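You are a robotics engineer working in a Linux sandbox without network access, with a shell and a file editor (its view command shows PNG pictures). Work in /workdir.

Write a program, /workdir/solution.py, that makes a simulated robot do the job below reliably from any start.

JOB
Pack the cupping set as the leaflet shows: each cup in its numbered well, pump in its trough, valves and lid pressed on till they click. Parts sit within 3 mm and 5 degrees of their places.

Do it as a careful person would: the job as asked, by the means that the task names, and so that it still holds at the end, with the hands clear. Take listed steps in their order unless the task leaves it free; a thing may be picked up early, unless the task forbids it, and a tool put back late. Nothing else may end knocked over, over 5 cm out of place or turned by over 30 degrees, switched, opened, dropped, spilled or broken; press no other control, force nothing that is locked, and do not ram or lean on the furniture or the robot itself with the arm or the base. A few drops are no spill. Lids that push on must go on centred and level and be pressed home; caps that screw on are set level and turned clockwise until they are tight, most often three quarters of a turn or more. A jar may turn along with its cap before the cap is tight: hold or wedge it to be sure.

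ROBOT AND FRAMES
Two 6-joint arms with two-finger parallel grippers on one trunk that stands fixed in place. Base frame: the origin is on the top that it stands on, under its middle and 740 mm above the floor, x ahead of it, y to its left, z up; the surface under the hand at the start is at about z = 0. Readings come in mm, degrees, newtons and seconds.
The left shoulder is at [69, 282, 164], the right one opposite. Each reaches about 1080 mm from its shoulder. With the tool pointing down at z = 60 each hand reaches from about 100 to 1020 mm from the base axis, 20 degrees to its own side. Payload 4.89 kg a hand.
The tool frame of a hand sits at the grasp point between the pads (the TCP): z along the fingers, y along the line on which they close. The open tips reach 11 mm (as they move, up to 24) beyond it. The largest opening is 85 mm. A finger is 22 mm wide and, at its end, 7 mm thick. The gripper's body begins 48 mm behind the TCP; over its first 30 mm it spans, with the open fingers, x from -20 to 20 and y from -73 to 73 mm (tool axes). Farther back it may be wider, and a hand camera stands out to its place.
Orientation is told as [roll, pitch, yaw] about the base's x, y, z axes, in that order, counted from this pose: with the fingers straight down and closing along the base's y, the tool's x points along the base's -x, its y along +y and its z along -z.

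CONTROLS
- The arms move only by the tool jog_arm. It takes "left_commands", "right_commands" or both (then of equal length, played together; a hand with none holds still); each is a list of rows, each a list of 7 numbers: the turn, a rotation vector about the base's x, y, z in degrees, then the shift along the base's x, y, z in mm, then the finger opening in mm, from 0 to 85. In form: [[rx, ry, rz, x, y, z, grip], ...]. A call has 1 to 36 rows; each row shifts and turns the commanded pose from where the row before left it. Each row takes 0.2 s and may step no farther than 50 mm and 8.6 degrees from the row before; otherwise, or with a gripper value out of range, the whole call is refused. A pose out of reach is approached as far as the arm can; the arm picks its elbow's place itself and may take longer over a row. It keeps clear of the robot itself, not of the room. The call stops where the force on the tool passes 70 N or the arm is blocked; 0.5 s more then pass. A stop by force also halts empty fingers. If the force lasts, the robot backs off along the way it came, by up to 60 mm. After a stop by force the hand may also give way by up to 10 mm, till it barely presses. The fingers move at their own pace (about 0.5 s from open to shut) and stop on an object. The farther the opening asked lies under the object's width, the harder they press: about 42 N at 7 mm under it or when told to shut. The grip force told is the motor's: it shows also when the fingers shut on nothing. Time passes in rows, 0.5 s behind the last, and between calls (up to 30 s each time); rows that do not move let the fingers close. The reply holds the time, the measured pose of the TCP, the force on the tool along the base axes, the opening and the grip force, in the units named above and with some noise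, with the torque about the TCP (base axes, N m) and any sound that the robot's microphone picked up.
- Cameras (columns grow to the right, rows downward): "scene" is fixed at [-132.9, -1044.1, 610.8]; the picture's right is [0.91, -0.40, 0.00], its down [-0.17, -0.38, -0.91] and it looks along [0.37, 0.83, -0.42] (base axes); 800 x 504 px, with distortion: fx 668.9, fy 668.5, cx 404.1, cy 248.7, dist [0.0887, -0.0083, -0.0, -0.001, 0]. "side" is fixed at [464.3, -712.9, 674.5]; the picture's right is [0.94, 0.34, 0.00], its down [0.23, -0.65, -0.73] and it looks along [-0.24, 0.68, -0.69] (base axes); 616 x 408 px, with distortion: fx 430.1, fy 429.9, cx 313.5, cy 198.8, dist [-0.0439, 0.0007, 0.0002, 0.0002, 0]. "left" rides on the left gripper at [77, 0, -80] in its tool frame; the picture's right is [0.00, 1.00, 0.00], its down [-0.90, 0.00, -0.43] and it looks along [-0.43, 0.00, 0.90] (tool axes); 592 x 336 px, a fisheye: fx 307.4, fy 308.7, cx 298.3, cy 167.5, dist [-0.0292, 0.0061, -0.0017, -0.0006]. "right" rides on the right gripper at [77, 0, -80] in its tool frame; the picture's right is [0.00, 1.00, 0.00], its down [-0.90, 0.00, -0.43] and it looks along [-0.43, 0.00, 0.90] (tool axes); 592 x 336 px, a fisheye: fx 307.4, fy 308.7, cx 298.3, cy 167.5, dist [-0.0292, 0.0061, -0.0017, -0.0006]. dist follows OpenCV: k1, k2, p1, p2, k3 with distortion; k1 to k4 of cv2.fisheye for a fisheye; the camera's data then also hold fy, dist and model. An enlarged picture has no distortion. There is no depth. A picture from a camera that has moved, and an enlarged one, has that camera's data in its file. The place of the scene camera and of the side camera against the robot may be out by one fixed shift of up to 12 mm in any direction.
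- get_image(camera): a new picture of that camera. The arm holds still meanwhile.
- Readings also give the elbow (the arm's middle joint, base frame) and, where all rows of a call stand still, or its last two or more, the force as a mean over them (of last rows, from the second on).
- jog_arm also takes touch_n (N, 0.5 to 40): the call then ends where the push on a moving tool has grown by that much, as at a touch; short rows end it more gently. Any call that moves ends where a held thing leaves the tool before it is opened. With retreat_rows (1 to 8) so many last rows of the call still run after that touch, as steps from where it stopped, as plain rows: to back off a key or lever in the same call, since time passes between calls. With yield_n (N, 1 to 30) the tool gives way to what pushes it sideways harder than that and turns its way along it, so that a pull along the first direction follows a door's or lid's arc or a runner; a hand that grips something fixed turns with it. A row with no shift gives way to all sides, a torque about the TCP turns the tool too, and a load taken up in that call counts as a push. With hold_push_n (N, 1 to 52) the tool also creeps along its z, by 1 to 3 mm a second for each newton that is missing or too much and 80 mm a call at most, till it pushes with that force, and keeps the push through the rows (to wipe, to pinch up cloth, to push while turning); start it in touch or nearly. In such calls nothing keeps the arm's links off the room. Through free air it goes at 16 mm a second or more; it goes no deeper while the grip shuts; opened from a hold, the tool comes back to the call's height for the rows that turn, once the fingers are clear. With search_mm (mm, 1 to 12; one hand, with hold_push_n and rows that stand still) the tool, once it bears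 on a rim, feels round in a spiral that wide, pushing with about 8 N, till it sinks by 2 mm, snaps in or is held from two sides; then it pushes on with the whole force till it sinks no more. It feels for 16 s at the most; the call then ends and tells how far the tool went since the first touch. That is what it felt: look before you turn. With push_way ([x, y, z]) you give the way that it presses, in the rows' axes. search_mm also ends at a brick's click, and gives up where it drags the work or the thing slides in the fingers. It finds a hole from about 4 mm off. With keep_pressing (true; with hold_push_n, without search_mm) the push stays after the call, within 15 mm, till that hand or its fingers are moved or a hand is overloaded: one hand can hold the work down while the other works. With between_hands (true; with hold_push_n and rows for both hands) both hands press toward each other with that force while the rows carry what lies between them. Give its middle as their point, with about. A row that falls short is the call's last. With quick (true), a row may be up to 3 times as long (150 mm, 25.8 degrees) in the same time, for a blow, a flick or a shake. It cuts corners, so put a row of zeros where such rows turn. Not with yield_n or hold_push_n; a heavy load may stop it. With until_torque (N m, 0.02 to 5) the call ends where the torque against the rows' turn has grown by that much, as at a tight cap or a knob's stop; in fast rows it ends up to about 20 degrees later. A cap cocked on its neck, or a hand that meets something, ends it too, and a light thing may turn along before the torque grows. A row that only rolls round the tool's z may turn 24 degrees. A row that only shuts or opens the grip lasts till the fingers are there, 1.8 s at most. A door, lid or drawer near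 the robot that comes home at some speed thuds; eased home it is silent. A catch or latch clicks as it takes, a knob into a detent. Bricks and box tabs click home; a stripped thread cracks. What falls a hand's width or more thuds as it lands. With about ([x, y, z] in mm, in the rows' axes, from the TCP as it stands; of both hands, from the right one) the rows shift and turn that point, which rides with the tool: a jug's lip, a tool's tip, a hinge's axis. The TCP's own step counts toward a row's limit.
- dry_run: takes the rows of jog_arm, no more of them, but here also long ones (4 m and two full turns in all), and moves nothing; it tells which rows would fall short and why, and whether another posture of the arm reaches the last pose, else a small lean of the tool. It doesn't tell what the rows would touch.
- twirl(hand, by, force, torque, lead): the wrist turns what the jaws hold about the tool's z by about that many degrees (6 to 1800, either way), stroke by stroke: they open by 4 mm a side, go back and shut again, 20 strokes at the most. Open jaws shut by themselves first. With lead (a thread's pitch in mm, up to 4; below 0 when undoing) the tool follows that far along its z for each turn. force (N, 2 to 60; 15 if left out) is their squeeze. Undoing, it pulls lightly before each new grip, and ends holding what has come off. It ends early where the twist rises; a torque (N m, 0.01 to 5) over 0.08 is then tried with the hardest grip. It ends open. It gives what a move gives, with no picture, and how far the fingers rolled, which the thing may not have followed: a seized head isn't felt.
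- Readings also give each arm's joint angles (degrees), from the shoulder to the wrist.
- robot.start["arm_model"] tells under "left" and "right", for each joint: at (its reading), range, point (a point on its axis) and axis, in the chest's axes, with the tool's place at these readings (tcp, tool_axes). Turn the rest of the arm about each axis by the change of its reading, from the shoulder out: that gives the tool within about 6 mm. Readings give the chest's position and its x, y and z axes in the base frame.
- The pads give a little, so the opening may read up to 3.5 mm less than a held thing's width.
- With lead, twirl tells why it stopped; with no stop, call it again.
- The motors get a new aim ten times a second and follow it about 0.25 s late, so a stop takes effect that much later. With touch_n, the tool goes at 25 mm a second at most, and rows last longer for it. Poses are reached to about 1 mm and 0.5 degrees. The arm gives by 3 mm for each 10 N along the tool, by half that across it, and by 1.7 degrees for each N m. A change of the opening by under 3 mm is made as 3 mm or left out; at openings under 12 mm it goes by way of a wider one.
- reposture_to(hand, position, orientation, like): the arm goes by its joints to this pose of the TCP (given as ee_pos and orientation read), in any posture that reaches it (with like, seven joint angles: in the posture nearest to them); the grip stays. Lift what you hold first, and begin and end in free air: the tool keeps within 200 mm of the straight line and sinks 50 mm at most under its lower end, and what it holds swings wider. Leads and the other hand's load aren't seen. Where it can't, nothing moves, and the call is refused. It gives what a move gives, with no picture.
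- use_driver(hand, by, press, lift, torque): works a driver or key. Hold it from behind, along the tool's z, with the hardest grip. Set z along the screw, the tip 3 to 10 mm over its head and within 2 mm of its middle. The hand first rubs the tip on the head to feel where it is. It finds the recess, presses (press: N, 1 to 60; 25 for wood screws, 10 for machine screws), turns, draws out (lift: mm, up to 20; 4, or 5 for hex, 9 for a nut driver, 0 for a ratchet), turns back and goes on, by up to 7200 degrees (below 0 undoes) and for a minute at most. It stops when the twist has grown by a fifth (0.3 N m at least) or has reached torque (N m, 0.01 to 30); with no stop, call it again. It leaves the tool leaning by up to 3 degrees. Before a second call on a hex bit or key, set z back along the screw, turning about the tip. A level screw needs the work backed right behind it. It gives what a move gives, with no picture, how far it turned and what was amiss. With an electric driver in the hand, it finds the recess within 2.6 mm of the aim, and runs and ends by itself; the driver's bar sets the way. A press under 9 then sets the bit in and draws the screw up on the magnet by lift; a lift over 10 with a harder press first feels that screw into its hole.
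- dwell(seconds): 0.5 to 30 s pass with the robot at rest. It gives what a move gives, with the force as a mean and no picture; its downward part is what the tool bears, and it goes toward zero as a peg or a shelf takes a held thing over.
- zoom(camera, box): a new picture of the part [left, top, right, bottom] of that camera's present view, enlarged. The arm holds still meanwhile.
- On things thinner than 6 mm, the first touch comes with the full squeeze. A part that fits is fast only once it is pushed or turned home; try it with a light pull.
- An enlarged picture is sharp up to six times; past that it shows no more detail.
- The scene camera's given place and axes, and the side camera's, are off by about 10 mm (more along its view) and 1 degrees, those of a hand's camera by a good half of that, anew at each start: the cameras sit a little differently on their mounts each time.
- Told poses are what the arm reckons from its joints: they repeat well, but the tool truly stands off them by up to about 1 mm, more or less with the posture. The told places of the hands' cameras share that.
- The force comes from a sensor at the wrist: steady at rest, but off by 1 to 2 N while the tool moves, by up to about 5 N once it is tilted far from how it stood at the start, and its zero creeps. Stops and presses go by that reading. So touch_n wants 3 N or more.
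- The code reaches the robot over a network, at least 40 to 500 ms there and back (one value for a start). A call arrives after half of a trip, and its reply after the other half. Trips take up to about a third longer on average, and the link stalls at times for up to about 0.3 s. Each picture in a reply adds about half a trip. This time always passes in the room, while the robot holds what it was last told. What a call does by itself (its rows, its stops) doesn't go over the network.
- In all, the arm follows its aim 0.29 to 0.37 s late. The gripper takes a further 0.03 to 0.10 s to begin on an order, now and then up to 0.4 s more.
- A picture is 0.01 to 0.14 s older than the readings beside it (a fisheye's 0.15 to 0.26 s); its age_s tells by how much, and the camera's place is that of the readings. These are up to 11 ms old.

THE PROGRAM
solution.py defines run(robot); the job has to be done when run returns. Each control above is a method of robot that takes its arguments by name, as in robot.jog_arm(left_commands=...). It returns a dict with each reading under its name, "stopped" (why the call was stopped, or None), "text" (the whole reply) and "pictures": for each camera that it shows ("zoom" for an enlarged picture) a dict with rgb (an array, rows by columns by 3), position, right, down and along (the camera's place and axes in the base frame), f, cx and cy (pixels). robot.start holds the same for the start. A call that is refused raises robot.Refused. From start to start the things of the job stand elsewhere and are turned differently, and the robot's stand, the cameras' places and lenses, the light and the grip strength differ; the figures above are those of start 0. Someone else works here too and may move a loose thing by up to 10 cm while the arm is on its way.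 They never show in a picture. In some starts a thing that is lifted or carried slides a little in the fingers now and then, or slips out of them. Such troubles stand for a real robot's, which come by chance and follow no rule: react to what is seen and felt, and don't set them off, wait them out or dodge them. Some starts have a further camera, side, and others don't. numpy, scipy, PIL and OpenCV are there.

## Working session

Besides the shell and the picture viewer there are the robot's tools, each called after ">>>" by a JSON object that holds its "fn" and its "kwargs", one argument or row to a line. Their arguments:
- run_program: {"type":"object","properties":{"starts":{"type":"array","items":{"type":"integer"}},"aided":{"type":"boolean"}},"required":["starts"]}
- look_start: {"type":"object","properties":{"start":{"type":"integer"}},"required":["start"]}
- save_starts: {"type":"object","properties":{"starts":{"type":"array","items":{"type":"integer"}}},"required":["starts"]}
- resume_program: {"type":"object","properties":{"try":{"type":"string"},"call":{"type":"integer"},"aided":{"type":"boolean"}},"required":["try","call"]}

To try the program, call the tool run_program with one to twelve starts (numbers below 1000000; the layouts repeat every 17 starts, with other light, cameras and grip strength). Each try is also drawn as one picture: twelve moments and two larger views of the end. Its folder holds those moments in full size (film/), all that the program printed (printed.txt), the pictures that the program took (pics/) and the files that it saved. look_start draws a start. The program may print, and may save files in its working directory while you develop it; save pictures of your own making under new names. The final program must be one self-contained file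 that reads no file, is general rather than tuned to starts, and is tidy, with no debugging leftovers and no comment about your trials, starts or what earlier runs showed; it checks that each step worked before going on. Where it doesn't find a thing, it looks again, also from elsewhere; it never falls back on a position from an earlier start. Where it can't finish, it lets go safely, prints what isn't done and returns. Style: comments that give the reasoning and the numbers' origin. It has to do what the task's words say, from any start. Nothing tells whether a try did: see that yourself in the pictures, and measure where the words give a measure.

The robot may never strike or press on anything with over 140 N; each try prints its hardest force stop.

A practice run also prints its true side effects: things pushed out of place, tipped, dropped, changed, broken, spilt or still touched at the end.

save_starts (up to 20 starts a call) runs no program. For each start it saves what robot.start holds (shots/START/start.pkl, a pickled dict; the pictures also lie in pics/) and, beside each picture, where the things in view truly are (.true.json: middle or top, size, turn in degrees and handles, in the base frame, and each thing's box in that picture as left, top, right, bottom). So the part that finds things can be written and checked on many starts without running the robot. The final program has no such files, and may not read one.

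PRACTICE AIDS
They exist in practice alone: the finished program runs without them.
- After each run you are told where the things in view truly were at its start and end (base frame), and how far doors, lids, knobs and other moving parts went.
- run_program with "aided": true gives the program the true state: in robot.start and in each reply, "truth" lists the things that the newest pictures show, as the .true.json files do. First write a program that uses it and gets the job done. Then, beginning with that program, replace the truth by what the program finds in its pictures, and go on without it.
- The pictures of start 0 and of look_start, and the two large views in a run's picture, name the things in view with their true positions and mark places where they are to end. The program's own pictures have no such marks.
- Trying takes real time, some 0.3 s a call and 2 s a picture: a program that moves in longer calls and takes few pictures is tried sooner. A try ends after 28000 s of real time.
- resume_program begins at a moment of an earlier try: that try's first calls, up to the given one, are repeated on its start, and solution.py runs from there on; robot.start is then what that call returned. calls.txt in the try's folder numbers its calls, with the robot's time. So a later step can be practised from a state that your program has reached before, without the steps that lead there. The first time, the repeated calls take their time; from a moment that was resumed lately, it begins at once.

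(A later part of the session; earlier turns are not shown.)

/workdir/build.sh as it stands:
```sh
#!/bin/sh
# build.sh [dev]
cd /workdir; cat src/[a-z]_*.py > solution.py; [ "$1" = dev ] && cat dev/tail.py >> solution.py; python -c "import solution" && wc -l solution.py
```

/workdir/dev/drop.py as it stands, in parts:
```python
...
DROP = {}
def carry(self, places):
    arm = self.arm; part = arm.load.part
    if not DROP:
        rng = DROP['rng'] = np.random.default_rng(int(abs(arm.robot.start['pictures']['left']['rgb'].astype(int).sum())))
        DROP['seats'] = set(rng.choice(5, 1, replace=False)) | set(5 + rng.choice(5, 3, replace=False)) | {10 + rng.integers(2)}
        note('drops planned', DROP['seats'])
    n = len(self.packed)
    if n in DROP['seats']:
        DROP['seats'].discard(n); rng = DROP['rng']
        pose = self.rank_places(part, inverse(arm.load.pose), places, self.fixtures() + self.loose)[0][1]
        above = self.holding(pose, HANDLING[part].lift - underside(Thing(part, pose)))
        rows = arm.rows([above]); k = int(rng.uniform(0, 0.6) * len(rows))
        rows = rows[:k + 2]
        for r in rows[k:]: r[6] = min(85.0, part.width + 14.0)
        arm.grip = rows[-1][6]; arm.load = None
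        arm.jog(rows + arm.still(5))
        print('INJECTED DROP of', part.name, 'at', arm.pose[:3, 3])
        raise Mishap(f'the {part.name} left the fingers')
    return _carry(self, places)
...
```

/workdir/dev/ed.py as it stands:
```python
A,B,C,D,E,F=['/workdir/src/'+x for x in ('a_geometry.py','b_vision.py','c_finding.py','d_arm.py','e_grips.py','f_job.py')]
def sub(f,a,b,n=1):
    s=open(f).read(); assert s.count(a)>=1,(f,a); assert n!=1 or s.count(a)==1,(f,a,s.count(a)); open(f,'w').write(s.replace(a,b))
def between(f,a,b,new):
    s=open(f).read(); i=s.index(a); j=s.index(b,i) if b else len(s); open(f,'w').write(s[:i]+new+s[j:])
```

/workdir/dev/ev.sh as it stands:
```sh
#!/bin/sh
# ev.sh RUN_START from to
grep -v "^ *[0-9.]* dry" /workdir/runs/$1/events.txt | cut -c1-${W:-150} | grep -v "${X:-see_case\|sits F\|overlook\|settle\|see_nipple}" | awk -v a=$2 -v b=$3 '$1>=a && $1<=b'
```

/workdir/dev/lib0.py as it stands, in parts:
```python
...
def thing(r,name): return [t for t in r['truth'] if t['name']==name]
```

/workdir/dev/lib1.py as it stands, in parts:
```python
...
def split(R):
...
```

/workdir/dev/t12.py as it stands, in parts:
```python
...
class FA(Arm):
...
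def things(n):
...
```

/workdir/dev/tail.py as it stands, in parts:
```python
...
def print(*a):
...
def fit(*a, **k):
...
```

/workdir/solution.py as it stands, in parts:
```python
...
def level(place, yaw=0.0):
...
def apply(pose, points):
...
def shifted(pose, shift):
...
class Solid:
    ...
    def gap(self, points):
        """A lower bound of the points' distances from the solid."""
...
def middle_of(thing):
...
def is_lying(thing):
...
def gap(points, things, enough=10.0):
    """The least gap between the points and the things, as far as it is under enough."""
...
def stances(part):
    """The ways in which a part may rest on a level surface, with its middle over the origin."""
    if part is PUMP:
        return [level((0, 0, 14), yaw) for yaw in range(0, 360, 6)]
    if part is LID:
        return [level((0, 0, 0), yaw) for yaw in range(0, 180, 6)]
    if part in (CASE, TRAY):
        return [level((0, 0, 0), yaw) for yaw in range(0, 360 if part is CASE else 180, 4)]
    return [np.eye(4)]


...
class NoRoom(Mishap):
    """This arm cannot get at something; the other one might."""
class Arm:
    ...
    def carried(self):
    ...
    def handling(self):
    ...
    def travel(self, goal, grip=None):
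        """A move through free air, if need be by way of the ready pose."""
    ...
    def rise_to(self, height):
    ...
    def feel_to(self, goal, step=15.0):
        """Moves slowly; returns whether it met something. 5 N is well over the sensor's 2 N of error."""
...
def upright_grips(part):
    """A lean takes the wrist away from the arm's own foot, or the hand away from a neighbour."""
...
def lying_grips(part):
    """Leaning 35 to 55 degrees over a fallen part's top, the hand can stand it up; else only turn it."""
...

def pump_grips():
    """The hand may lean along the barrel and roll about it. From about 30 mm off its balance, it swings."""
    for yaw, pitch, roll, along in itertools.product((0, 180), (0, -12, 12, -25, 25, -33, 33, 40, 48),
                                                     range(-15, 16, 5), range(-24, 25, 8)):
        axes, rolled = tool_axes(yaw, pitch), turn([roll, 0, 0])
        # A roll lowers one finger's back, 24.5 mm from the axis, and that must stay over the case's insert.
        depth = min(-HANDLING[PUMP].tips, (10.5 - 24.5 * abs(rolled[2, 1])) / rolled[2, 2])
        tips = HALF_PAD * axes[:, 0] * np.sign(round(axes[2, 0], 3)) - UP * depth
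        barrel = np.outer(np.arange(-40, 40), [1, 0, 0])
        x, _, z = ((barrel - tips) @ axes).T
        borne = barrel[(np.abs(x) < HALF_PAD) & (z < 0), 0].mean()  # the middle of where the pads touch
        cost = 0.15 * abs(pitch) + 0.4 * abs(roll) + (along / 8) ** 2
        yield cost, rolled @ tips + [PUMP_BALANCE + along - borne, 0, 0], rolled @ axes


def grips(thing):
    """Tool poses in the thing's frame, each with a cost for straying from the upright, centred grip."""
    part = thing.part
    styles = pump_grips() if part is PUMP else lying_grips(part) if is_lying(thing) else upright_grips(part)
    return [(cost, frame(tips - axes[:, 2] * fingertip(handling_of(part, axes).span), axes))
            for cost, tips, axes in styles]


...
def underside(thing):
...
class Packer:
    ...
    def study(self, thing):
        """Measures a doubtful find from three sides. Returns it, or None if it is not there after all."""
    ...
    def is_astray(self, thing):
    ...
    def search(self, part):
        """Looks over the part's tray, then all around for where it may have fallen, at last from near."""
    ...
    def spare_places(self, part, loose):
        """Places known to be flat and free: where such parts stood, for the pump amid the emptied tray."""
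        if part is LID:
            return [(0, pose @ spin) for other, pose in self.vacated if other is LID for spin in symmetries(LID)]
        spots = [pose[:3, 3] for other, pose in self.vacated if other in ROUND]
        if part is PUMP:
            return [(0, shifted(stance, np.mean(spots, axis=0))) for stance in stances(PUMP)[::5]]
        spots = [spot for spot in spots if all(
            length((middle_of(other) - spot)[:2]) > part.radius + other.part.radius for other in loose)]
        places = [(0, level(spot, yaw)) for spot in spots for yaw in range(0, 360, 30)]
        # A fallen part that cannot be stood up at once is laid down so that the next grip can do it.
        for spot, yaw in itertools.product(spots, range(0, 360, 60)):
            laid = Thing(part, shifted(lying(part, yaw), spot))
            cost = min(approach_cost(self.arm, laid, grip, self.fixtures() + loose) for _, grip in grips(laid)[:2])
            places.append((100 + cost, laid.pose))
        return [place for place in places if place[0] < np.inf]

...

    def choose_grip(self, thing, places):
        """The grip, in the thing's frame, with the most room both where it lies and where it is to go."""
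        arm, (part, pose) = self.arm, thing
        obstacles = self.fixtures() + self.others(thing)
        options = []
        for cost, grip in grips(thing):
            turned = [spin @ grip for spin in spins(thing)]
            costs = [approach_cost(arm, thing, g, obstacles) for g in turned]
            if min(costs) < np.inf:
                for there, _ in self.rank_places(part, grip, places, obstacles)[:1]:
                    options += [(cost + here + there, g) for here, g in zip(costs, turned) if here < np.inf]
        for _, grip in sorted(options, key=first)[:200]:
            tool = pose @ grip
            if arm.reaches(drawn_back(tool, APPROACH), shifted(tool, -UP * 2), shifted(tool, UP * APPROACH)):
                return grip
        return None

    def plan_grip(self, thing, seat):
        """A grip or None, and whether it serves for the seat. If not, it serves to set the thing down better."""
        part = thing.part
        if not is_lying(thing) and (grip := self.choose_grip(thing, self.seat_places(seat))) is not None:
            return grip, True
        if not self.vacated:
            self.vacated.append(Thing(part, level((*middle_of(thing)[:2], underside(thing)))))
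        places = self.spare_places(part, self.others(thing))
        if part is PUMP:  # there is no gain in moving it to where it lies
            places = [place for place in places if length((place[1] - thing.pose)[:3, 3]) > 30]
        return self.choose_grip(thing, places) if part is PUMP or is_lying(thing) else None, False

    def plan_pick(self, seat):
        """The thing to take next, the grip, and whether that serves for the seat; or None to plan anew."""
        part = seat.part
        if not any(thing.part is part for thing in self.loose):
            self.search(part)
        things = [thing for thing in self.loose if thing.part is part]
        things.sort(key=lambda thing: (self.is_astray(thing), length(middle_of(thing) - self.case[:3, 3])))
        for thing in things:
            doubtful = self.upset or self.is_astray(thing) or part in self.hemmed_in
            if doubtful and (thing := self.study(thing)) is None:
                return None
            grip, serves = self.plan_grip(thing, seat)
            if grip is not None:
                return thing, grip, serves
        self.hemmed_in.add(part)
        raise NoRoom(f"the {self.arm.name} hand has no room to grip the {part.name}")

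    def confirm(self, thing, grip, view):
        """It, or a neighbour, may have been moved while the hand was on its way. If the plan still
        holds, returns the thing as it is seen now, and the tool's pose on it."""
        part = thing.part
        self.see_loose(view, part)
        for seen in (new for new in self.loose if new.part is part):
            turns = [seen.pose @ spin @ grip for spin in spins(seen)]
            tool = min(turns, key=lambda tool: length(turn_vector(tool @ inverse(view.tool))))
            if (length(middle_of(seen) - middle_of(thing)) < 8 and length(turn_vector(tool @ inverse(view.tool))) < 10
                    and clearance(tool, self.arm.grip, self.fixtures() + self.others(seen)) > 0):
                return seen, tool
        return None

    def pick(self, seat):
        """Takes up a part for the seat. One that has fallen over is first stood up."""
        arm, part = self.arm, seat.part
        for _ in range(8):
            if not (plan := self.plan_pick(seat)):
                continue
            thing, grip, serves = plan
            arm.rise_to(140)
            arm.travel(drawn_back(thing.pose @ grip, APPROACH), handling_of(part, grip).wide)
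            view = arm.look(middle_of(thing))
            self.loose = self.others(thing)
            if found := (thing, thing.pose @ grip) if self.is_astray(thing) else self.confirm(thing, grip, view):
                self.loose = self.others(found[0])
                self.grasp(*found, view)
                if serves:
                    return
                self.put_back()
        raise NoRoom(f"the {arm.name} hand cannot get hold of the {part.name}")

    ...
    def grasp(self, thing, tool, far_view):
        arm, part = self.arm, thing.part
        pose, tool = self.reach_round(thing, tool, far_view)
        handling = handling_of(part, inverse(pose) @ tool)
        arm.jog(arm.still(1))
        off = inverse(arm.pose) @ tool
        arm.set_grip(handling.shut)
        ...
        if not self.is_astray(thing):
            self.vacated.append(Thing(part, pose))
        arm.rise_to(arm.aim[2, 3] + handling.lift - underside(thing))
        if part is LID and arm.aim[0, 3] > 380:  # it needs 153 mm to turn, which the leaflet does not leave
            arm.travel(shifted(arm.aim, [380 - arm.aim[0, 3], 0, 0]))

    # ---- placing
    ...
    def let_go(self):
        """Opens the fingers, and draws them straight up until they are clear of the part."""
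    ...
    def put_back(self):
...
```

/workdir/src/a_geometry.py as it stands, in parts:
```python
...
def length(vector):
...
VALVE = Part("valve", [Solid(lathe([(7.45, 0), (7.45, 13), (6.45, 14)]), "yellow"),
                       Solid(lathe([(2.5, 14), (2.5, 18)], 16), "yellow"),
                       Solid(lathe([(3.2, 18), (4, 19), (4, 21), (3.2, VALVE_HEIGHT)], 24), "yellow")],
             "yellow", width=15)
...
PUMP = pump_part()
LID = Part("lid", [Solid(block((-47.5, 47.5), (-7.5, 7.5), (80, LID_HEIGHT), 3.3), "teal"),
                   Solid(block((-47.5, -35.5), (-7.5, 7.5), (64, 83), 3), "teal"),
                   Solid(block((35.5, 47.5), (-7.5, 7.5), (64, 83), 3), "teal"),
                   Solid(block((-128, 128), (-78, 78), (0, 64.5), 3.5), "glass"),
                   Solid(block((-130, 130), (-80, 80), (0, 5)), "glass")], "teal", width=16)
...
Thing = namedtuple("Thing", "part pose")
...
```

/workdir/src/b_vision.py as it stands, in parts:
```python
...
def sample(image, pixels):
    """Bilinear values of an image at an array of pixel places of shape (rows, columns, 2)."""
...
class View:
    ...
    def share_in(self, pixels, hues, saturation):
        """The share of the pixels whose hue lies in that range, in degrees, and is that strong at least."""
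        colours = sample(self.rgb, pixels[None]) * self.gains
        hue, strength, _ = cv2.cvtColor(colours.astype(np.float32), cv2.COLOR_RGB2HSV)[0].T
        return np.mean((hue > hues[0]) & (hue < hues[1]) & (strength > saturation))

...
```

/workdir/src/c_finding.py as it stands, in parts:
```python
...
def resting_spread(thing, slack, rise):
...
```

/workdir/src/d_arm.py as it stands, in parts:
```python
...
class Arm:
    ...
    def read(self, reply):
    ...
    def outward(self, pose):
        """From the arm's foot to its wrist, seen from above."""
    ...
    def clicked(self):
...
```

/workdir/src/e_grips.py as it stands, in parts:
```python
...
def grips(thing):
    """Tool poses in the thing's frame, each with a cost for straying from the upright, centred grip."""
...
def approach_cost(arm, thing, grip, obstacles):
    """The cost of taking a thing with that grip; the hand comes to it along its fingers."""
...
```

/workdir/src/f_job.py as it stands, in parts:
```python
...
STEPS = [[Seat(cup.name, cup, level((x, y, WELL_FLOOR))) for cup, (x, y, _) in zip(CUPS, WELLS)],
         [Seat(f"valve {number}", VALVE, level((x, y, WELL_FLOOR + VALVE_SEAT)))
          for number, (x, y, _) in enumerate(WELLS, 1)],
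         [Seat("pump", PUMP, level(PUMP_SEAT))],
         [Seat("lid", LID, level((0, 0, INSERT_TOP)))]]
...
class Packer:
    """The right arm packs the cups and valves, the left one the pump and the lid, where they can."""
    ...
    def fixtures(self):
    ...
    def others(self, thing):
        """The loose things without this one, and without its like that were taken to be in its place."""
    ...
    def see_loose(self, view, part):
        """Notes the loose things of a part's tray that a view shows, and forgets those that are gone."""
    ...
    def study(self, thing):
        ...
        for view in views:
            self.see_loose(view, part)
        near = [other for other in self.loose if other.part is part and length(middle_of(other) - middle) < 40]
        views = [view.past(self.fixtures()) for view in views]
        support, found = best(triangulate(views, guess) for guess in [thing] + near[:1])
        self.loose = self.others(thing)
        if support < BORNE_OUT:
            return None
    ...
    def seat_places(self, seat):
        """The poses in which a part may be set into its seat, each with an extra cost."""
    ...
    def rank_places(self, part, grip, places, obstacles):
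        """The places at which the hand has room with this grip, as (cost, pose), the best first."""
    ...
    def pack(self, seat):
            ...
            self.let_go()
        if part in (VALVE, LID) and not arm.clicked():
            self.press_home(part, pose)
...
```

```bash
cd /workdir && cat > /tmp/e.py <<'EOF'
exec(open('dev/ed.py').read())
sub(B,'''        colours = sample(self.rgb, pixels[None]) * self.gains
''','''        raw = sample(self.rgb, pixels[None])
        colours = raw * self.gains
        colours = np.where(raw > 250, colours.max(2, keepdims=True), colours)  # what is clipped has no cast
''')
sub(F,'''        self.see_loose(view, part)
        for seen in (new''','''        self.see_loose(view, part)
        if len(self.others(thing)) == len(self.loose):  # glare may hide it from a search, but not from a fit
            support, pose = fit([view], part, thing.pose, resting_spread(thing, 3, 1))
            if support > 0.35:
                self.loose.append(Thing(part, pose))
        for seen in (new''')
sub(F,'''        if part in (VALVE, LID) and not arm.clicked():''','''        if part in (VALVE, LID):''')
EOF
python /tmp/e.py; cat dev/t12.py | head -30; cat > /tmp/t.py <<'EOF'
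exec(open('/workdir/dev/t12.py').read().split("if __name__")[0])
SEATS=sum(STEPS,[])
class R:
    class Refused(Exception): pass
    def dry_run(s,**k): return {'text':'every row is in reach'}
for n in range(17):
  case,pump,lid=things(n); P=Packer.__new__(Packer); P.case=case; P.packed=SEATS[:10]; P.tray=(1,[]); P.loose=[Thing(PUMP,pump),Thing(LID,lid)]
  out=[]
  for side in ('left','right'):
    arm=P.arm=FA(side); arm.robot=R(); arm.grip=85; thing=P.loose[0]; obst=P.fixtures()+P.others(thing)
    keys=list(itertools.product((0, 180), (0, -12, 12, -25, 25, -33, 33, 40, 48), range(-15, 16, 5), range(-24, 25, 8)))
    res=[]
    for k,(cost,g) in zip(keys,grips(thing)):
        if n!=1 and cost>10: continue
        a=approach_cost(arm,thing,g,obst)
        if a<np.inf:
            r=P.rank_places(PUMP,g,P.seat_places(SEATS[10]),obst)
            if r: res.append((round(cost+a+r[0][0],1),k,round(length(arm.outward(pump@g)))))
    res.sort(); out.append(res[:6 if n==1 else 1])
    if n!=1: break
  print(n,pump[:2,3],out,flush=True)
EOF
python /tmp/t.py
```

```text
exec(open('/workdir/dev/h.py').read())
import json
def layout(n):
    T={}
    for f in glob.glob(f'/workdir/shots/{n}/pics/*.true.json'):
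        for t in json.load(open(f))['things']: T.setdefault(t['name'],{})[tuple(t['centre'])]=t
    return {k:list(v.values()) for k,v in T.items()}
class FA(Arm):
    def __init__(s,name):
        s.name=name; s.side=1 if name=='left' else -1; s.foot=np.array([60.,420.*s.side]); s.aim=frame((380,300*s.side,300),DOWN)
def things(n):
    L=layout(n); c=L['cupping case'][0]; p=L['hand suction pump'][0]; l=L['cupping case lid'][0]
    return level((*c['centre'][:2],0),c['yaw']),level(p['centre'],p['yaw']),level((*l['centre'][:2],l['foot_top_z'][0]),l['yaw'])
if __name__=='__main__':
  arm=FA('left')
  for n in (0,1,2):
    case,pump,lid=things(n)
    cont=[Thing(p,case@q) for p,q in SEATS[:10]]
    print('layout',n)
    for cost,g in grips(PUMP):
        if abs(g[1,2])>1e-3: continue
        t=case@SEATS[10].pose@g; t0=pump@g
        print(g[:3,3].round(0),g[:3,2].round(2),g[0,0].round(1),'seat: case %.1f cont %.1f rad %.0f | pick: lid %.1f rad %.0f'%(clearance(t,36,[Thing(CASE,case)]),clearance(t,36,cont),length(arm.outward(t)),clearance(t0,40,[Thing(LID,lid)]),length(arm.outward(t0))))
0 [273. 325.] [[(np.float64(15.6), (0, -33, 0, 0), 290)]]
1 [184. 371.] [[(np.float64(20.3), (0, 48, 0, 8), 274), (np.float64(20.7), (0, 48, 0, 0), 267), (np.float64(22.1), (0, 48, 0, 16), 282), (np.float64(23.1), (0, 48, 0, -8), 260), (np.float64(23.5), (0, 40, 0, 8), 252), (np.float64(25.1), (0, 40, 0, 16), 259)], [(np.float64(11.9), (180, 0, 0, 0), 808), (np.float64(12.9), (180, 0, 0, -8), 815), (np.float64(12.9), (180, 0, 0, 8), 800), (np.float64(13.4), (0, 0, 0, 0), 808), (np.float64(13.7), (180, -12, 0, 0), 755), (np.float64(13.7), (180, 12, 0, 0), 860)]]
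2 [275. 465.] [[(np.float64(21.0), (0, 40, 0, 8), 279)]]
3 [268. 573.] [[(np.float64(12.1), (180, 12, 0, 0), 308)]]
4 [245. 270.] [[(np.float64(12.2), (180, 12, 0, 0), 283)]]
5 [271. 379.] [[(np.float64(15.4), (0, 25, 0, 8), 279)]]
6 [257. 339.] [[(np.float64(15.6), (0, -33, 0, 0), 290)]]
7 [255. 353.] [[(np.float64(18.9), (180, 40, 0, 0), 277)]]
8 [269. 336.] [[(np.float64(14.3), (180, 25, 0, 0), 294)]]
9 [279. 344.] [[(np.float64(19.0), (0, 25, 0, 0), 278)]]
10 [264. 237.] [[(np.float64(10.8), (0, 0, 0, 0), 279)]]
11 [263. 330.] [[(np.float64(15.5), (0, 33, 0, 0), 293)]]
12 [181. 249.] [[(np.float64(14.3), (0, 25, 0, 0), 305)]]
13 [237. 314.] [[(np.float64(18.5), (0, 40, 0, 0), 282)]]
14 [270. 249.] [[(np.float64(15.6), (180, -12, 0, 0), 303)]]
15 [267. 236.] [[(np.float64(12.0), (180, 0, 0, 8), 278)]]
16 [220. 309.] [[(np.float64(21.6), (0, 25, 0, 8), 280)]]
```

```bash
cd /workdir && awk '$1>690 && $1<718' runs/033_start18/events.txt | grep dry | sed 's/^ *[0-9.]* //; s/short by [0-9.]* mm and [0-9.]* degrees//; s/row [0-9, ]*//g' | cut -c1-170 | sort | uniq -c | sort -rn | head; grep -h -B1 -A3 "grasp pump" runs/02[2-8]*/events.txt | grep "grasp pump\|see_load" | awk '{printf "%s ", $0; if ($2=="see_load") print ""}' | sed 's/  */ /g' | cut -c1-175 | head -40
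```

```text
     34 dry left hand would fall short: (: the arm would meet the robot's body; ; another posture of the arm reaches the last pose)
      5 dry left hand would fall short: (: the arm would meet the robot's body; ; no clear posture reaches the last pose from here; it does with the tool turned by [1
      5 dry left hand would fall short: (: the arm would meet the robot's body; ; no clear posture reaches the last pose from here; it does with the tool turned by [-
      2 dry left hand would fall short: (: the arm would meet the robot's body; ; no clear posture reaches the last pose from here; it does with the tool turned by [2
      2 dry left hand would fall short: (: the arm would meet the robot's body; ; no clear posture reaches the last pose from here; it does with the tool turned by [0
 569.7 grasp pump open 27.9 err [ 0.1 -0.1 0.3] yaw 100.0/100 tilt 0.0/0 held [10.3 -0.5 18.1] 573.1 see_load s0.87 [10.4 -0.1 18.6] pitch -25.2 err [-0.2 -0.4 -0.3] yaw 21.8/
 586.3 grasp pump open 27.6 err [ 0.3 0.1 -0.4] yaw 93.2/93 tilt 0.2/0 held [ 5.1 -0. 19.1] 590.0 see_load s0.90 [ 5. 0. 19.1] pitch 12.3 err [0.1 0.3 0.2] yaw 173.4/173 tilt 
 549.2 grasp pump open 27.6 err [ 0.9 0.4 -0.7] yaw 83.7/84 tilt 0.3/0 held [ 1.7 0. 22.5] 553.5 see_load s0.84 [ 1.5 0.4 22.4] pitch 33.3 err [-0.4 -0.2 0.3] yaw -18.9/-19 ti
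 738.3 grasp pump open 27.6 err [ 0.2 -0.2 -0.4] yaw -93.1/-93 tilt 0.5/0 held [-9.7 0. 16.2] 743.7 see_load s0.73 [-9.2 0.1 16.7] pitch 25.0 err [-0.2 0.1 -0.2] yaw 20.3/20 t
 602.5 grasp pump open 27.5 err [-0.1 0.1 -0.2] yaw 95.5/96 tilt 0.2/0 held [ 7.1 0. 16. ] 606.3 see_load s0.90 [ 6.8 0.1 16.1] pitch 0.9 err [-0.5 -0.4 0.1] yaw 20.9/21 tilt 
 676.6 grasp pump open 27.6 err [-0.1 -0.2 -0.3] yaw -95.3/-95 tilt 0.4/0 held [-9.3 -0. 15.5] 681.1 see_load s0.63 [-10. 0. 17.7] pitch 32.6 err [-0.2 0.1 -2.1] yaw -1.0/-1 t
 587.0 grasp pump open 27.5 err [-0.1 -0.3 -0.8] yaw -79.3/-80 tilt 0.1/0 held [-10.4 0. 15.2] 590.2 see_load s0.71 [-10.4 0. 15.6] pitch 25.7 err [ 0. 0.4 -0.6] yaw -17.4/-18
 549.9 grasp pump open 28.0 err [-0.4 -0.5 -0.9] yaw -113.4/-113 tilt 0.6/0 held [-2.5 0.1 23.1] 553.7 see_load s0.69 [-3. 0.3 23.7] pitch -25.4 err [ 2.2 -0.9 -1.3] yaw -19.0
 576.9 grasp pump open 27.6 held [-4.5 0. 19.1] 579.9 see_load s0.82 [-4.9 0.2 19.2] pitch -11.8 err [ 0.2 -0.4 -0.3] yaw -175.9/-176 tilt 0.7/0 moved [-0.6 -0.3 -0.1] 
 600.2 grasp pump open 27.6 held [-10.5 -0. 14.7] 603.1 see_load s0.85 [-12. -0.1 18.3] pitch 39.8 err [ 0.6 0. -3.3] yaw -174.6/-175 tilt 0.7/1 moved [ 0.2 -0.1 0.7] 
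 610.9 grasp pump open 27.7 held [ 1.1 -0. 15.6] 615.5 see_load s0.79 [ 1.1 0.1 16.3] pitch 0.5 err [-0.4 0.3 -0.4] yaw 165.8/166 tilt 0.9/0 moved [0.4 0.3 0.3] 
 774.2 grasp pump open 27.5 held [-0.1 0. 20.4] 778.6 see_load s0.75 [-0. -0.1 20.3] pitch 25.7 err [ 0.3 -0.2 -0.3] yaw 19.2/19 tilt 0.7/0 moved [ 0.5 0.2 -0.3] 
 604.7 grasp pump open 27.5 held [ 2.7 0. 22.4] 608.7 see_load s0.90 [ 2.8 0.3 22.3] pitch 33.0 err [ 0.2 -1.6 0.3] yaw -26.7/-27 tilt 0.0/0 moved [-0.8 -1.1 -0.4] 
 634.3 grasp pump open 27.2 held [ 7. 0. 33.3] 698.6 grasp pump open 27.6 held [ 6.7 0. 16.1] 701.4 see_load s0.78 [ 6.4 -0.1 17.4] pitch 0.2 err [-0.4 0.3 0.7] yaw -30.5/-30 
 592.6 grasp pump open 28.1 held [ 6.4 0. 23.2] 595.8 see_load s0.64 [ 5. -0. 25.6] pitch 38.7 err [-0.9 -0.4 -0.6] yaw 22.7/23 tilt 13.4/15 moved [-2. 0. 1.5] 
 728.0 grasp pump open 27.6 held [-7.8 0. 16.5] 731.1 see_load s0.71 [-7.7 0.1 17.4] pitch 25.2 err [ 0.3 0.1 -1.1] yaw -18.0/-18 tilt 0.5/1 moved [ 0.8 -0. -0.1] 
 114.7 grasp pump open 27.6 held [ 6.6 -0. 19.9] 117.7 see_load s0.88 [ 6.5 0. 20.1] pitch 12.6 err [-0.2 -0.1 0.7] yaw -175.6/-176 tilt 0.6/0 moved [-0.5 0.1 0.8] 
 112.9 grasp pump open 27.7 held [-7.2 0. 17.4] 117.0 see_load s0.72 [-7.2 0.2 18.1] pitch 12.3 err [-0.1 0.2 -1.2] yaw 166.2/166 tilt 0.5/0 moved [ 0.4 0.3 -0.5] 
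 196.4 grasp pump open 27.7 held [ 7. 0. 16.1] 197.9 see_load s0.90 [ 7.5 0. 18.5] pitch 4.7 err [ 0. 0.5 -0.3] yaw 165.7/166 tilt 5.0/4 moved [ 0.4 -0.4 2.1] 
 118.2 grasp pump open 27.5 held [ 2.1 -0. 22.8] 122.2 see_load s0.85 [ 2.1 0. 23.3] pitch 33.4 err [-0.2 -1.1 -0.2] yaw -26.7/-27 tilt 0.5/0 moved [-0.2 -1. 0.2] 
 125.2 grasp pump open 28.1 held [ 6.6 -0. 28.9] 128.3 see_load s0.92 [ 6.4 0.3 28.4] pitch 40.7 err [-0.1 -0.4 1. ] yaw 22.1/22 tilt 0.8/0 moved [-0.6 -0.1 0.3] 
```

```bash
cd /workdir && cat > /tmp/e.py <<'EOF'
exec(open('dev/ed.py').read())
sub(E,"range(-24, 25, 8))","(0, -8, 8))")
sub(E,"From about 30 mm off its balance, it swings.","From 20 mm off its balance, the pump swings.")
EOF
python /tmp/e.py; echo 'STEPS[:] = STEPS[2:3] + [[]][:0]
_sc = Packer.see_case
def see_case(self, view):
    STEPS[0:0] = [[], []]
    try: return _sc(self, view)
    finally: del STEPS[:2]
Packer.see_case = see_case' > dev/pumponly.py; ./build.sh dev; cat dev/pumponly.py >> solution.py
```

```text
1726 solution.py
```

>>> {"fn": "run_program", "kwargs": {
  "starts": [18,36],
  "aided": true
}}

```text
start 18: the program ran to its end; ended at 438 s after 617 calls; force stops 0; side effects: none; picture: runs/034_start18/film.png
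truly, at the start (base frame, mm): cupping case middle [258.0, 98.0, 17.0], turned -30.0 degrees; largest suction cup middle [380.0, -323.0, 36.0], turned -103.0 degrees; large suction cup middle [416.0, -168.0, 36.0], turned -103.0 degrees; middle suction cup middle [305.0, -270.0, 36.0], turned -103.0 degrees; small suction cup middle [403.0, -247.0, 36.0], turned -103.0 degrees; smallest suction cup middle [333.0, -174.0, 36.0], turned -103.0 degrees; hand suction pump middle [184.0, 371.0, 14.0], turned -87.0 degrees; yellow valve middle [244.0, -115.0, 15.0], turned 77.0 degrees; yellow valve middle [233.0, -160.0, 15.0], turned 77.0 degrees; yellow valve middle [223.0, -204.0, 15.0], turned 77.0 degrees; yellow valve middle [212.0, -249.0, 15.0], turned 77.0 degrees; yellow valve middle [202.0, -294.0, 15.0], turned 77.0 degrees; cupping case lid middle [421.0, 398.0, 62.0], turned -91.0 degrees; black pump tray middle [366.0, 399.0, 7.0], turned -91.0 degrees; cupping set leaflet middle [634.0, 98.0, 133.0], turned -90.0 degrees; black cupping tray middle [306.0, -224.0, 6.0], turned -103.0 degrees
truly, at the end (base frame, mm): cupping case middle [258.0, 98.0, 17.0], turned -30.0 degrees; largest suction cup middle [380.0, -323.0, 36.0], turned -103.0 degrees; large suction cup middle [416.0, -168.0, 36.0], turned -103.0 degrees; middle suction cup middle [305.0, -270.0, 36.0], turned -103.0 degrees; small suction cup middle [403.0, -247.0, 36.0], turned -103.0 degrees; smallest suction cup middle [333.0, -174.0, 36.0], turned -103.0 degrees; hand suction pump middle [184.0, 371.0, 14.0], turned -87.0 degrees; yellow valve middle [244.0, -115.0, 15.0], turned 77.0 degrees; yellow valve middle [233.0, -160.0, 15.0], turned 77.0 degrees; yellow valve middle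 [223.0, -204.0, 15.0], turned 77.0 degrees; yellow valve middle [212.0, -249.0, 15.0], turned 77.0 degrees; yellow valve middle [202.0, -294.0, 15.0], turned 77.0 degrees; cupping case lid middle [421.0, 398.0, 62.0], turned -91.0 degrees
  return _methods._mean(a, axis=axis, dtype=dtype,
  ret = ret.dtype.type(ret / rcount)
110 Setback: the left hand has no room to grip the pump.
136 Setback: the left hand has no room to grip the pump.
185 Setback: the right hand has no room to grip the pump.
297 Setback: the left hand has no room to grip the pump.
347 Setback: the right hand has no room to grip the pump.
347 Not finished: the pump failed again and again. Still to pack: pump.

start 36: the program ran to its end; ended at 190 s after 212 calls; force stops 0; side effects: none; picture: runs/034_start36/film.png
truly, at the start (base frame, mm): cupping case middle [320.0, 130.0, 17.0], turned 22.0 degrees; largest suction cup middle [412.0, -243.0, 36.0], turned -92.0 degrees; large suction cup middle [418.0, -83.0, 36.0], turned -92.0 degrees; middle suction cup middle [329.0, -205.0, 36.0], turned -92.0 degrees; small suction cup middle [420.0, -163.0, 36.0], turned -92.0 degrees; smallest suction cup middle [337.0, -105.0, 36.0], turned -92.0 degrees; hand suction pump middle [275.0, 465.0, 18.0], turned 100.0 degrees; yellow valve middle [239.0, -64.0, 15.0], turned 88.0 degrees; yellow valve middle [237.0, -110.0, 15.0], turned 88.0 degrees; yellow valve middle [235.0, -156.0, 15.0], turned 88.0 degrees; yellow valve middle [234.0, -202.0, 15.0], turned 88.0 degrees; yellow valve middle [232.0, -248.0, 15.0], turned 88.0 degrees; cupping case lid middle [410.0, 445.0, 62.0], turned -90.0 degrees; cupping set leaflet middle [633.0, 155.0, 133.0], turned -93.0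 degrees; black pump tray middle [355.0, 445.0, 7.0], turned -90.0 degrees; black cupping tray middle [320.0, -159.0, 6.0], turned -92.0 degrees
truly, at the end (base frame, mm): cupping case middle [320.0, 130.0, 17.0], turned 22.0 degrees; largest suction cup middle [412.0, -243.0, 36.0], turned -92.0 degrees; large suction cup middle [418.0, -83.0, 36.0], turned -92.0 degrees; middle suction cup middle [329.0, -205.0, 36.0], turned -92.0 degrees; small suction cup middle [420.0, -163.0, 36.0], turned -92.0 degrees; smallest suction cup middle [337.0, -105.0, 36.0], turned -92.0 degrees; hand suction pump middle [305.0, 81.0, 31.0], turned 22.0 degrees; yellow valve middle [239.0, -64.0, 15.0], turned 88.0 degrees; yellow valve middle [237.0, -110.0, 15.0], turned 88.0 degrees; yellow valve middle [235.0, -156.0, 15.0], turned 88.0 degrees; yellow valve middle [234.0, -202.0, 15.0], turned 88.0 degrees; yellow valve middle [232.0, -248.0, 15.0], turned 88.0 degrees; cupping case lid middle [410.0, 445.0, 62.0], turned -90.0 degrees
  return _methods._mean(a, axis=axis, dtype=dtype,
  ret = ret.dtype.type(ret / rcount)
88 Setback: the left hand has no room to grip the pump.
104 Setback: the left hand has no room to grip the pump.
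178 The cupping set is packed.
```

```bash
cd /workdir && grep "dry right" runs/034_start18/events.txt | sed 's/^ *[0-9.]* //; s/short by [0-9.]* mm and [0-9.]* degrees//; s/row [0-9, ]*//g' | cut -c1-190 | sort | uniq -c | sort -rn | head -8; grep "dry right" runs/034_start18/events.txt | head -5 | cut -c1-230; W=150 dev/ev.sh 034_start36 60 180 | grep -v "sweep\|see_loose"; python - <<'EOF'
import pickle
s=pickle.load(open('/workdir/shots/1/start.pkl','rb'))
for j in (s['arm_model']['left']['joints'] if 'joints' in s['arm_model']['left'] else s['arm_model']['left']): print(j)
EOF
```

```text
    142 dry right hand would fall short: (: the arm would meet the other arm; ; no clear posture reaches the last pose from here)
     76 dry right hand would fall short: (: the arm would meet the robot's body; ; no clear posture reaches the last pose from here)
     30 dry right hand would fall short: (: the arm would meet the other arm; ; no clear posture reaches the last pose from her
     24 dry right hand would fall short: (: the arm would meet the other arm; ; no clear posture reaches the last pose from here; it
     22 dry right hand would fall short: (: the arm would meet the robot's body; ; no clear posture reaches the last pose from here; it does with the tool turned b
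     14 dry right hand would fall short: (: the arm would meet the robot's body; ; no clear posture reaches the last pose from here; it does with the tool turned by [
     14 dry right hand would fall short: (: the arm would meet the robot's body; ; no clear posture reaches the last pose from here; it does with the tool turned by 
     14 dry right hand would fall short: (: the arm would meet the robot's body; ; another posture of the arm reaches the last pose)
 175.7 dry right hand would fall short: row 2, 3, 4, 5 (row 2: the arm would meet the other arm; short by 4.0 mm and 16.0 degrees; another posture of the arm reaches the last pose)
 175.7 dry right hand would fall short: row 2, 3, 4 (row 2: the arm would meet the other arm; short by 2.0 mm and 6.0 degrees; no clear posture reaches the last pose from here; it does with the tool turned by [2
 175.7 dry right hand would fall short: row 3, 4, 5, 6, 7 (row 3: the arm would meet the other arm; short by 6.0 mm and 26.0 degrees; another posture of the arm reaches the last pose)
 185.4 dry right hand would fall short: row 5, 6, 7, 8 (row 5: the arm would meet the other arm; short by 2.0 mm and 4.0 degrees; no clear posture reaches the last pose from here)
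 185.4 dry right hand would fall short: row 5, 6, 7, 8 (row 5: the arm would meet the other arm; short by 3.0 mm and 8.0 degrees; no clear posture reaches the last pose from here)
  71.9    calibrate_camera [3.78, -2.11, -1.32, 0.48, 0.25, -0.2] [320.  129.6   0.   22.1   0. ] err [ 0.  -0.4  0. ] yaw 22.1/22 tilt 0.0/0
  80.8    park right [ 429.4 -215.3  950.3] [24.2, -11.5, 0.0, 58.0, 136.5, 114.0, 0.2]
  88.3 >>> Setback: the left hand has no room to grip the pump.
 103.8    study s0.95 [274.  465.   17.4] err [-1.   0.  -0.6] yaw 100.1/100 tilt 0.5/0
 103.8 >>> Setback: the left hand has no room to grip the pump.
 126.3    park left [429.9 215.  950. ] [24.3, -11.4, 0.0, 58.0, 136.6, 114.2, -0.1]
 130.2    study s0.00 [274.  465.   17.4] err [-1.   0.  -0.6] yaw 100.1/100 tilt 0.5/0
 139.5 pic 17 #180 pack/pick [257.8 426.5 146.3 102.2  15.4]
 145.8 pic 18 #183 grasp/reach_round [268.6 445.2  68.8 102.7  15.9]
 149.3    reach_round s0.00 err [-0.2  0.3 -1.1] yaw 100.4/100 tilt 0.7/0 tool [273.5 453.4  35.8 102.6  16.2]
 154.2    grasp pump open 28.1 held [-7.1  0.  21. ]
 157.3 pic 19 #191 pack/insert [293.9  79.1 227.9  24.4  15.5]
 157.3    see_load s0.76 [-7.3  0.  20.8] pitch -12.0 err [ 0.6 -0.6 -0.7] yaw 22.4/22 tilt 0.0/1 moved [-0.   0.7 -1.1]
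 162.5 pic 20 #195 insert/aim_at [293.1  79.   75.9  24.3  15.5]
 162.5    see_load s0.80 [-7.3  0.1 20.9] pitch -11.9 err [-0.1  0.4 -0.7] yaw 22.4/22 tilt 1.1/1 moved [-0.3 -0.5 -0.8]
 166.2 pic 21 #198 insert/swung [293.6  79.5  55.8  24.1  15.4]
 166.2    see_load s0.80 [-7.3  0.  20.8] pitch -11.9 err [ 0.3 -0.2 -0.8] yaw 22.2/22 tilt 0.7/1 moved [-0.1  0.2 -1.1]
 178.3    sits True s0.83 [-0.6 -0.4 -0. ] err [-0.5 -0.4 -0. ] yaw 21.9/22 tilt 0.6/1
 178.3 >>> The cupping set is packed.
at
range
point
axis
slides
tcp
tool_axes
```

View /workdir/runs/034_start18/film.png

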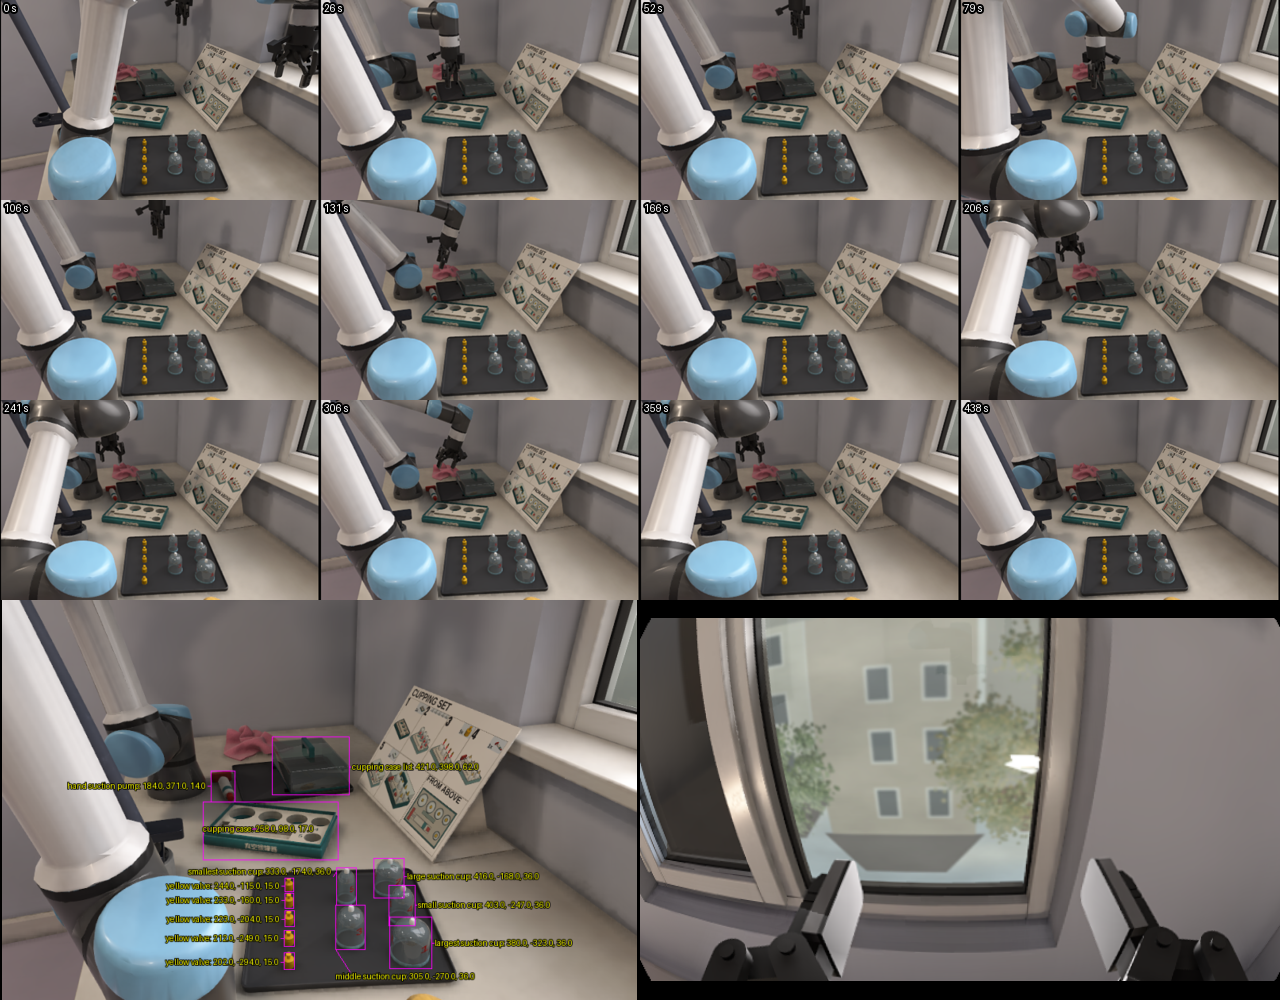

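```bash
cd /workdir && cat > /tmp/e.py <<'EOF'
exec(open('dev/ed.py').read())
sub(E,'''def pump_grips():
    """The hand may lean along the barrel and roll about it. From 20 mm off its balance, the pump swings."""
    for yaw, pitch, roll, along in itertools.product((0, 180), (0, -12, 12, -25, 25, -33, 33, 40, 48),
                                                     range(-15, 16, 5), (0, -8, 8)):''',
'''def pump_grips(lifted):
    """The hand may lean along the barrel and roll about it. Lifted 20 mm off its balance, the pump swings."""
    for yaw, pitch, roll, along in itertools.product((0, 180), (0, -12, 12, -25, 25, -33, 33, 40, 48),
                                                     range(-15, 16, 5), (0, -8, 8) if lifted else (-20, 30, 48)):''')
sub(E,'''        barrel = np.outer(np.arange(-40, 40), [1, 0, 0])''','''        barrel = np.outer(np.arange(-40, 40), [1, 0, 0])''')
sub(E,'''        cost = 0.15 * abs(pitch) + 0.4 * abs(roll) + (along / 8) ** 2''','''        cost = 0.15 * abs(pitch) + 0.4 * abs(roll) + abs(along) / 8''')
sub(E,"def grips(thing):","def grips(thing, lifted=True):")
sub(E,"    styles = pump_grips() if part is PUMP else lying_grips(part) if is_lying(thing) else upright_grips(part)\n",
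"""    if part is PUMP:
        styles = pump_grips(lifted)
    else:
        styles = lying_grips(part) if is_lying(thing) else upright_grips(part)
""")
sub(F,"def choose_grip(self, thing, places):","def choose_grip(self, thing, places, lifted=True):")
sub(F,"        for cost, grip in grips(thing):\n            turned","        for cost, grip in grips(thing, lifted):\n            turned")
between(F,"    def plan_grip(","    def confirm(",'''    def plan_grip(self, thing, seat):
        """A grip, and what to do with it if it cannot serve for the seat; or None if there is none."""
        part, others = thing.part, self.others(thing)
        if not is_lying(thing):
            grip = self.choose_grip(thing, self.seat_places(seat))
            if grip is not None:
                return grip, None
        if part is PUMP or is_lying(thing):  # it can be set down elsewhere, in a better pose
            if not self.vacated:
                self.vacated.append(Thing(part, level((*middle_of(thing)[:2], underside(thing)))))
            places = [(cost, pose) for cost, pose in self.spare_places(part, others)
                      if part is not PUMP or length((pose - thing.pose)[:3, 3]) > 30]
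            grip = self.choose_grip(thing, places)
            if grip is not None:
                return grip, self.put_back
        if part is PUMP and not self.is_astray(thing):  # beside the arm's foot, only one end may be in reach
            for shift in np.outer((30, -30, 45, -45, 70, -70), thing.pose[:3, 0] * [1, 1, 0]):
                moved = Thing(part, shifted(thing.pose, shift))
                if gap(apply(moved.pose, part.points), self.fixtures() + others) > 3:
                    grip = self.choose_grip(thing, [(0, moved.pose)], lifted=False)
                    if grip is not None and self.choose_grip(moved, self.seat_places(seat)) is not None:
                        return grip, functools.partial(self.drag, shift)
        return None

    def plan_pick(self, seat):
        """The thing to take next, the grip, and any detour with it; or None if it has to be sought anew."""
        part = seat.part
        if not any(thing.part is part for thing in self.loose):
            self.search(part)
        things = [thing for thing in self.loose if thing.part is part]
        things.sort(key=lambda thing: (self.is_astray(thing), length(middle_of(thing) - self.case[:3, 3])))
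        for thing in things:
            doubtful = self.upset or self.is_astray(thing) or part in self.hemmed_in
            if doubtful and (thing := self.study(thing)) is None:
                return None
            if plan := self.plan_grip(thing, seat):
                return thing, *plan
        self.hemmed_in.add(part)
        raise NoRoom(f"the {self.arm.name} hand has no room to grip the {part.name}")

''')
sub(F,"thing, grip, serves = plan","thing, grip, detour = plan")
sub(F,'''                if serves:
                    return
                self.put_back()
''','''                if detour is None:
                    return
                detour()
''')
sub(F,'''        arm.rise_to(arm.aim[2, 3] + handling.lift - underside(thing))
        if part is LID and arm.aim[0, 3] > 380:  # it needs 153 mm to turn, which the leaflet does not leave
            arm.travel(shifted(arm.aim, [380 - arm.aim[0, 3], 0, 0]))
''','''
    def drag(self, shift):
        """Slides the load over the table, until it is there or meets something."""
        arm = self.arm
        arm.feel_to(shifted(arm.aim, shift), step=5)
        self.loose += arm.carried()
        self.let_go()
''')
sub(F,'''    def carry(self, places):
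        """Takes the load to above the place at which the hand has the most room, and returns that."""
        arm, (part, held) = self.arm, self.arm.load
''','''    def lift(self):
        arm, (load,) = self.arm, self.arm.carried()
        arm.rise_to(arm.aim[2, 3] + arm.handling().lift - underside(load))
        if load.part is LID and arm.aim[0, 3] > 380:  # it needs 153 mm to turn, which the leaflet does not leave
            arm.travel(shifted(arm.aim, [380 - arm.aim[0, 3], 0, 0]))

    def carry(self, places):
        """Takes the load to above the place at which the hand has the most room, and returns that."""
        arm, (part, held) = self.arm, self.arm.load
        self.lift()
''')
sub(F,'''            return [(0, shifted(stance, np.mean(spots, axis=0))) for stance in stances(PUMP)[::5]]''',
'''            return [(0, shifted(stance, np.mean(spots, axis=0))) for stance in stances(PUMP)[::5] if spots]''')
sub('dev/drop.py',"        DROP['seats'].discard(n);","        self.lift(); DROP['seats'].discard(n);")
EOF
python /tmp/e.py; ./build.sh dev; cat dev/pumponly.py >> solution.py
```

```text
1751 solution.py
```

>>> {"fn": "run_program", "kwargs": {
  "starts": [18,36],
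  "aided": true
}}

```text
start 18: the program ran to its end; ended at 196 s after 132 calls; force stops 0; side effects: none; picture: runs/035_start18/film.png
truly, at the start (base frame, mm): cupping case middle [258.0, 98.0, 17.0], turned -30.0 degrees; largest suction cup middle [380.0, -323.0, 36.0], turned -103.0 degrees; large suction cup middle [416.0, -168.0, 36.0], turned -103.0 degrees; middle suction cup middle [305.0, -270.0, 36.0], turned -103.0 degrees; small suction cup middle [403.0, -247.0, 36.0], turned -103.0 degrees; smallest suction cup middle [333.0, -174.0, 36.0], turned -103.0 degrees; hand suction pump middle [184.0, 371.0, 14.0], turned -87.0 degrees; yellow valve middle [244.0, -115.0, 15.0], turned 77.0 degrees; yellow valve middle [233.0, -160.0, 15.0], turned 77.0 degrees; yellow valve middle [223.0, -204.0, 15.0], turned 77.0 degrees; yellow valve middle [212.0, -249.0, 15.0], turned 77.0 degrees; yellow valve middle [202.0, -294.0, 15.0], turned 77.0 degrees; cupping case lid middle [421.0, 398.0, 62.0], turned -91.0 degrees; black pump tray middle [366.0, 399.0, 7.0], turned -91.0 degrees; cupping set leaflet middle [634.0, 98.0, 133.0], turned -90.0 degrees; black cupping tray middle [306.0, -224.0, 6.0], turned -103.0 degrees
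truly, at the end (base frame, mm): cupping case middle [258.0, 97.0, 17.0], turned -30.0 degrees; largest suction cup middle [380.0, -323.0, 36.0], turned -103.0 degrees; large suction cup middle [416.0, -168.0, 36.0], turned -103.0 degrees; middle suction cup middle [305.0, -270.0, 36.0], turned -103.0 degrees; small suction cup middle [403.0, -247.0, 36.0], turned -103.0 degrees; smallest suction cup middle [333.0, -174.0, 36.0], turned -103.0 degrees; hand suction pump middle [212.0, 78.0, 31.0], turned -30.0 degrees; yellow valve middle [244.0, -115.0, 15.0], turned 77.0 degrees; yellow valve middle [233.0, -160.0, 15.0], turned 77.0 degrees; yellow valve middle [223.0, -204.0, 15.0], turned 77.0 degrees; yellow valve middle [212.0, -249.0, 15.0], turned 77.0 degrees; yellow valve middle [202.0, -294.0, 15.0], turned 77.0 degrees; cupping case lid middle [421.0, 398.0, 62.0], turned -91.0 degrees
173 Setback: the pump has shifted too far in the fingers.
173 Setback: the left hand has no room to set the pump down.
173 Setback: the left hand has no room to set the pump down.
173 Setback: the left hand has no room to set the pump down.
173 Setback: the left hand has no room to set the pump down.
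173 Setback: the left hand has no room to set the pump down.
173 Not finished: the pump failed again and again. Still to pack: pump.

start 36: the program ran to its end; ended at 156 s after 124 calls; force stops 0; side effects: none; picture: runs/035_start36/film.png
truly, at the start (base frame, mm): cupping case middle [320.0, 130.0, 17.0], turned 22.0 degrees; largest suction cup middle [412.0, -243.0, 36.0], turned -92.0 degrees; large suction cup middle [418.0, -83.0, 36.0], turned -92.0 degrees; middle suction cup middle [329.0, -205.0, 36.0], turned -92.0 degrees; small suction cup middle [420.0, -163.0, 36.0], turned -92.0 degrees; smallest suction cup middle [337.0, -105.0, 36.0], turned -92.0 degrees; hand suction pump middle [275.0, 465.0, 18.0], turned 100.0 degrees; yellow valve middle [239.0, -64.0, 15.0], turned 88.0 degrees; yellow valve middle [237.0, -110.0, 15.0], turned 88.0 degrees; yellow valve middle [235.0, -156.0, 15.0], turned 88.0 degrees; yellow valve middle [234.0, -202.0, 15.0], turned 88.0 degrees; yellow valve middle [232.0, -248.0, 15.0], turned 88.0 degrees; cupping case lid middle [410.0, 445.0, 62.0], turned -90.0 degrees; cupping set leaflet middle [633.0, 155.0, 133.0], turned -93.0 degrees; black pump tray middle [355.0, 445.0, 7.0], turned -90.0 degrees; black cupping tray middle [320.0, -159.0, 6.0], turned -92.0 degrees
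truly, at the end (base frame, mm): cupping case middle [320.0, 130.0, 17.0], turned 22.0 degrees; largest suction cup middle [412.0, -243.0, 36.0], turned -92.0 degrees; large suction cup middle [418.0, -83.0, 36.0], turned -92.0 degrees; middle suction cup middle [329.0, -205.0, 36.0], turned -92.0 degrees; small suction cup middle [420.0, -163.0, 36.0], turned -92.0 degrees; smallest suction cup middle [337.0, -105.0, 36.0], turned -92.0 degrees; hand suction pump middle [302.0, 80.0, 35.0], turned 23.0 degrees; yellow valve middle [239.0, -64.0, 15.0], turned 88.0 degrees; yellow valve middle [237.0, -110.0, 15.0], turned 88.0 degrees; yellow valve middle [235.0, -156.0, 15.0], turned 88.0 degrees; yellow valve middle [234.0, -202.0, 15.0], turned 88.0 degrees; yellow valve middle [232.0, -248.0, 15.0], turned 88.0 degrees; cupping case lid middle [410.0, 445.0, 62.0], turned -90.0 degrees
140 Setback: the pump has shifted too far in the fingers.
140 Setback: the left hand has no room to set the pump down.
140 Setback: the left hand has no room to set the pump down.
140 Setback: the left hand has no room to set the pump down.
140 Setback: the left hand has no room to set the pump down.
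140 Setback: the left hand has no room to set the pump down.
140 Not finished: the pump failed again and again. Still to pack: pump.
```

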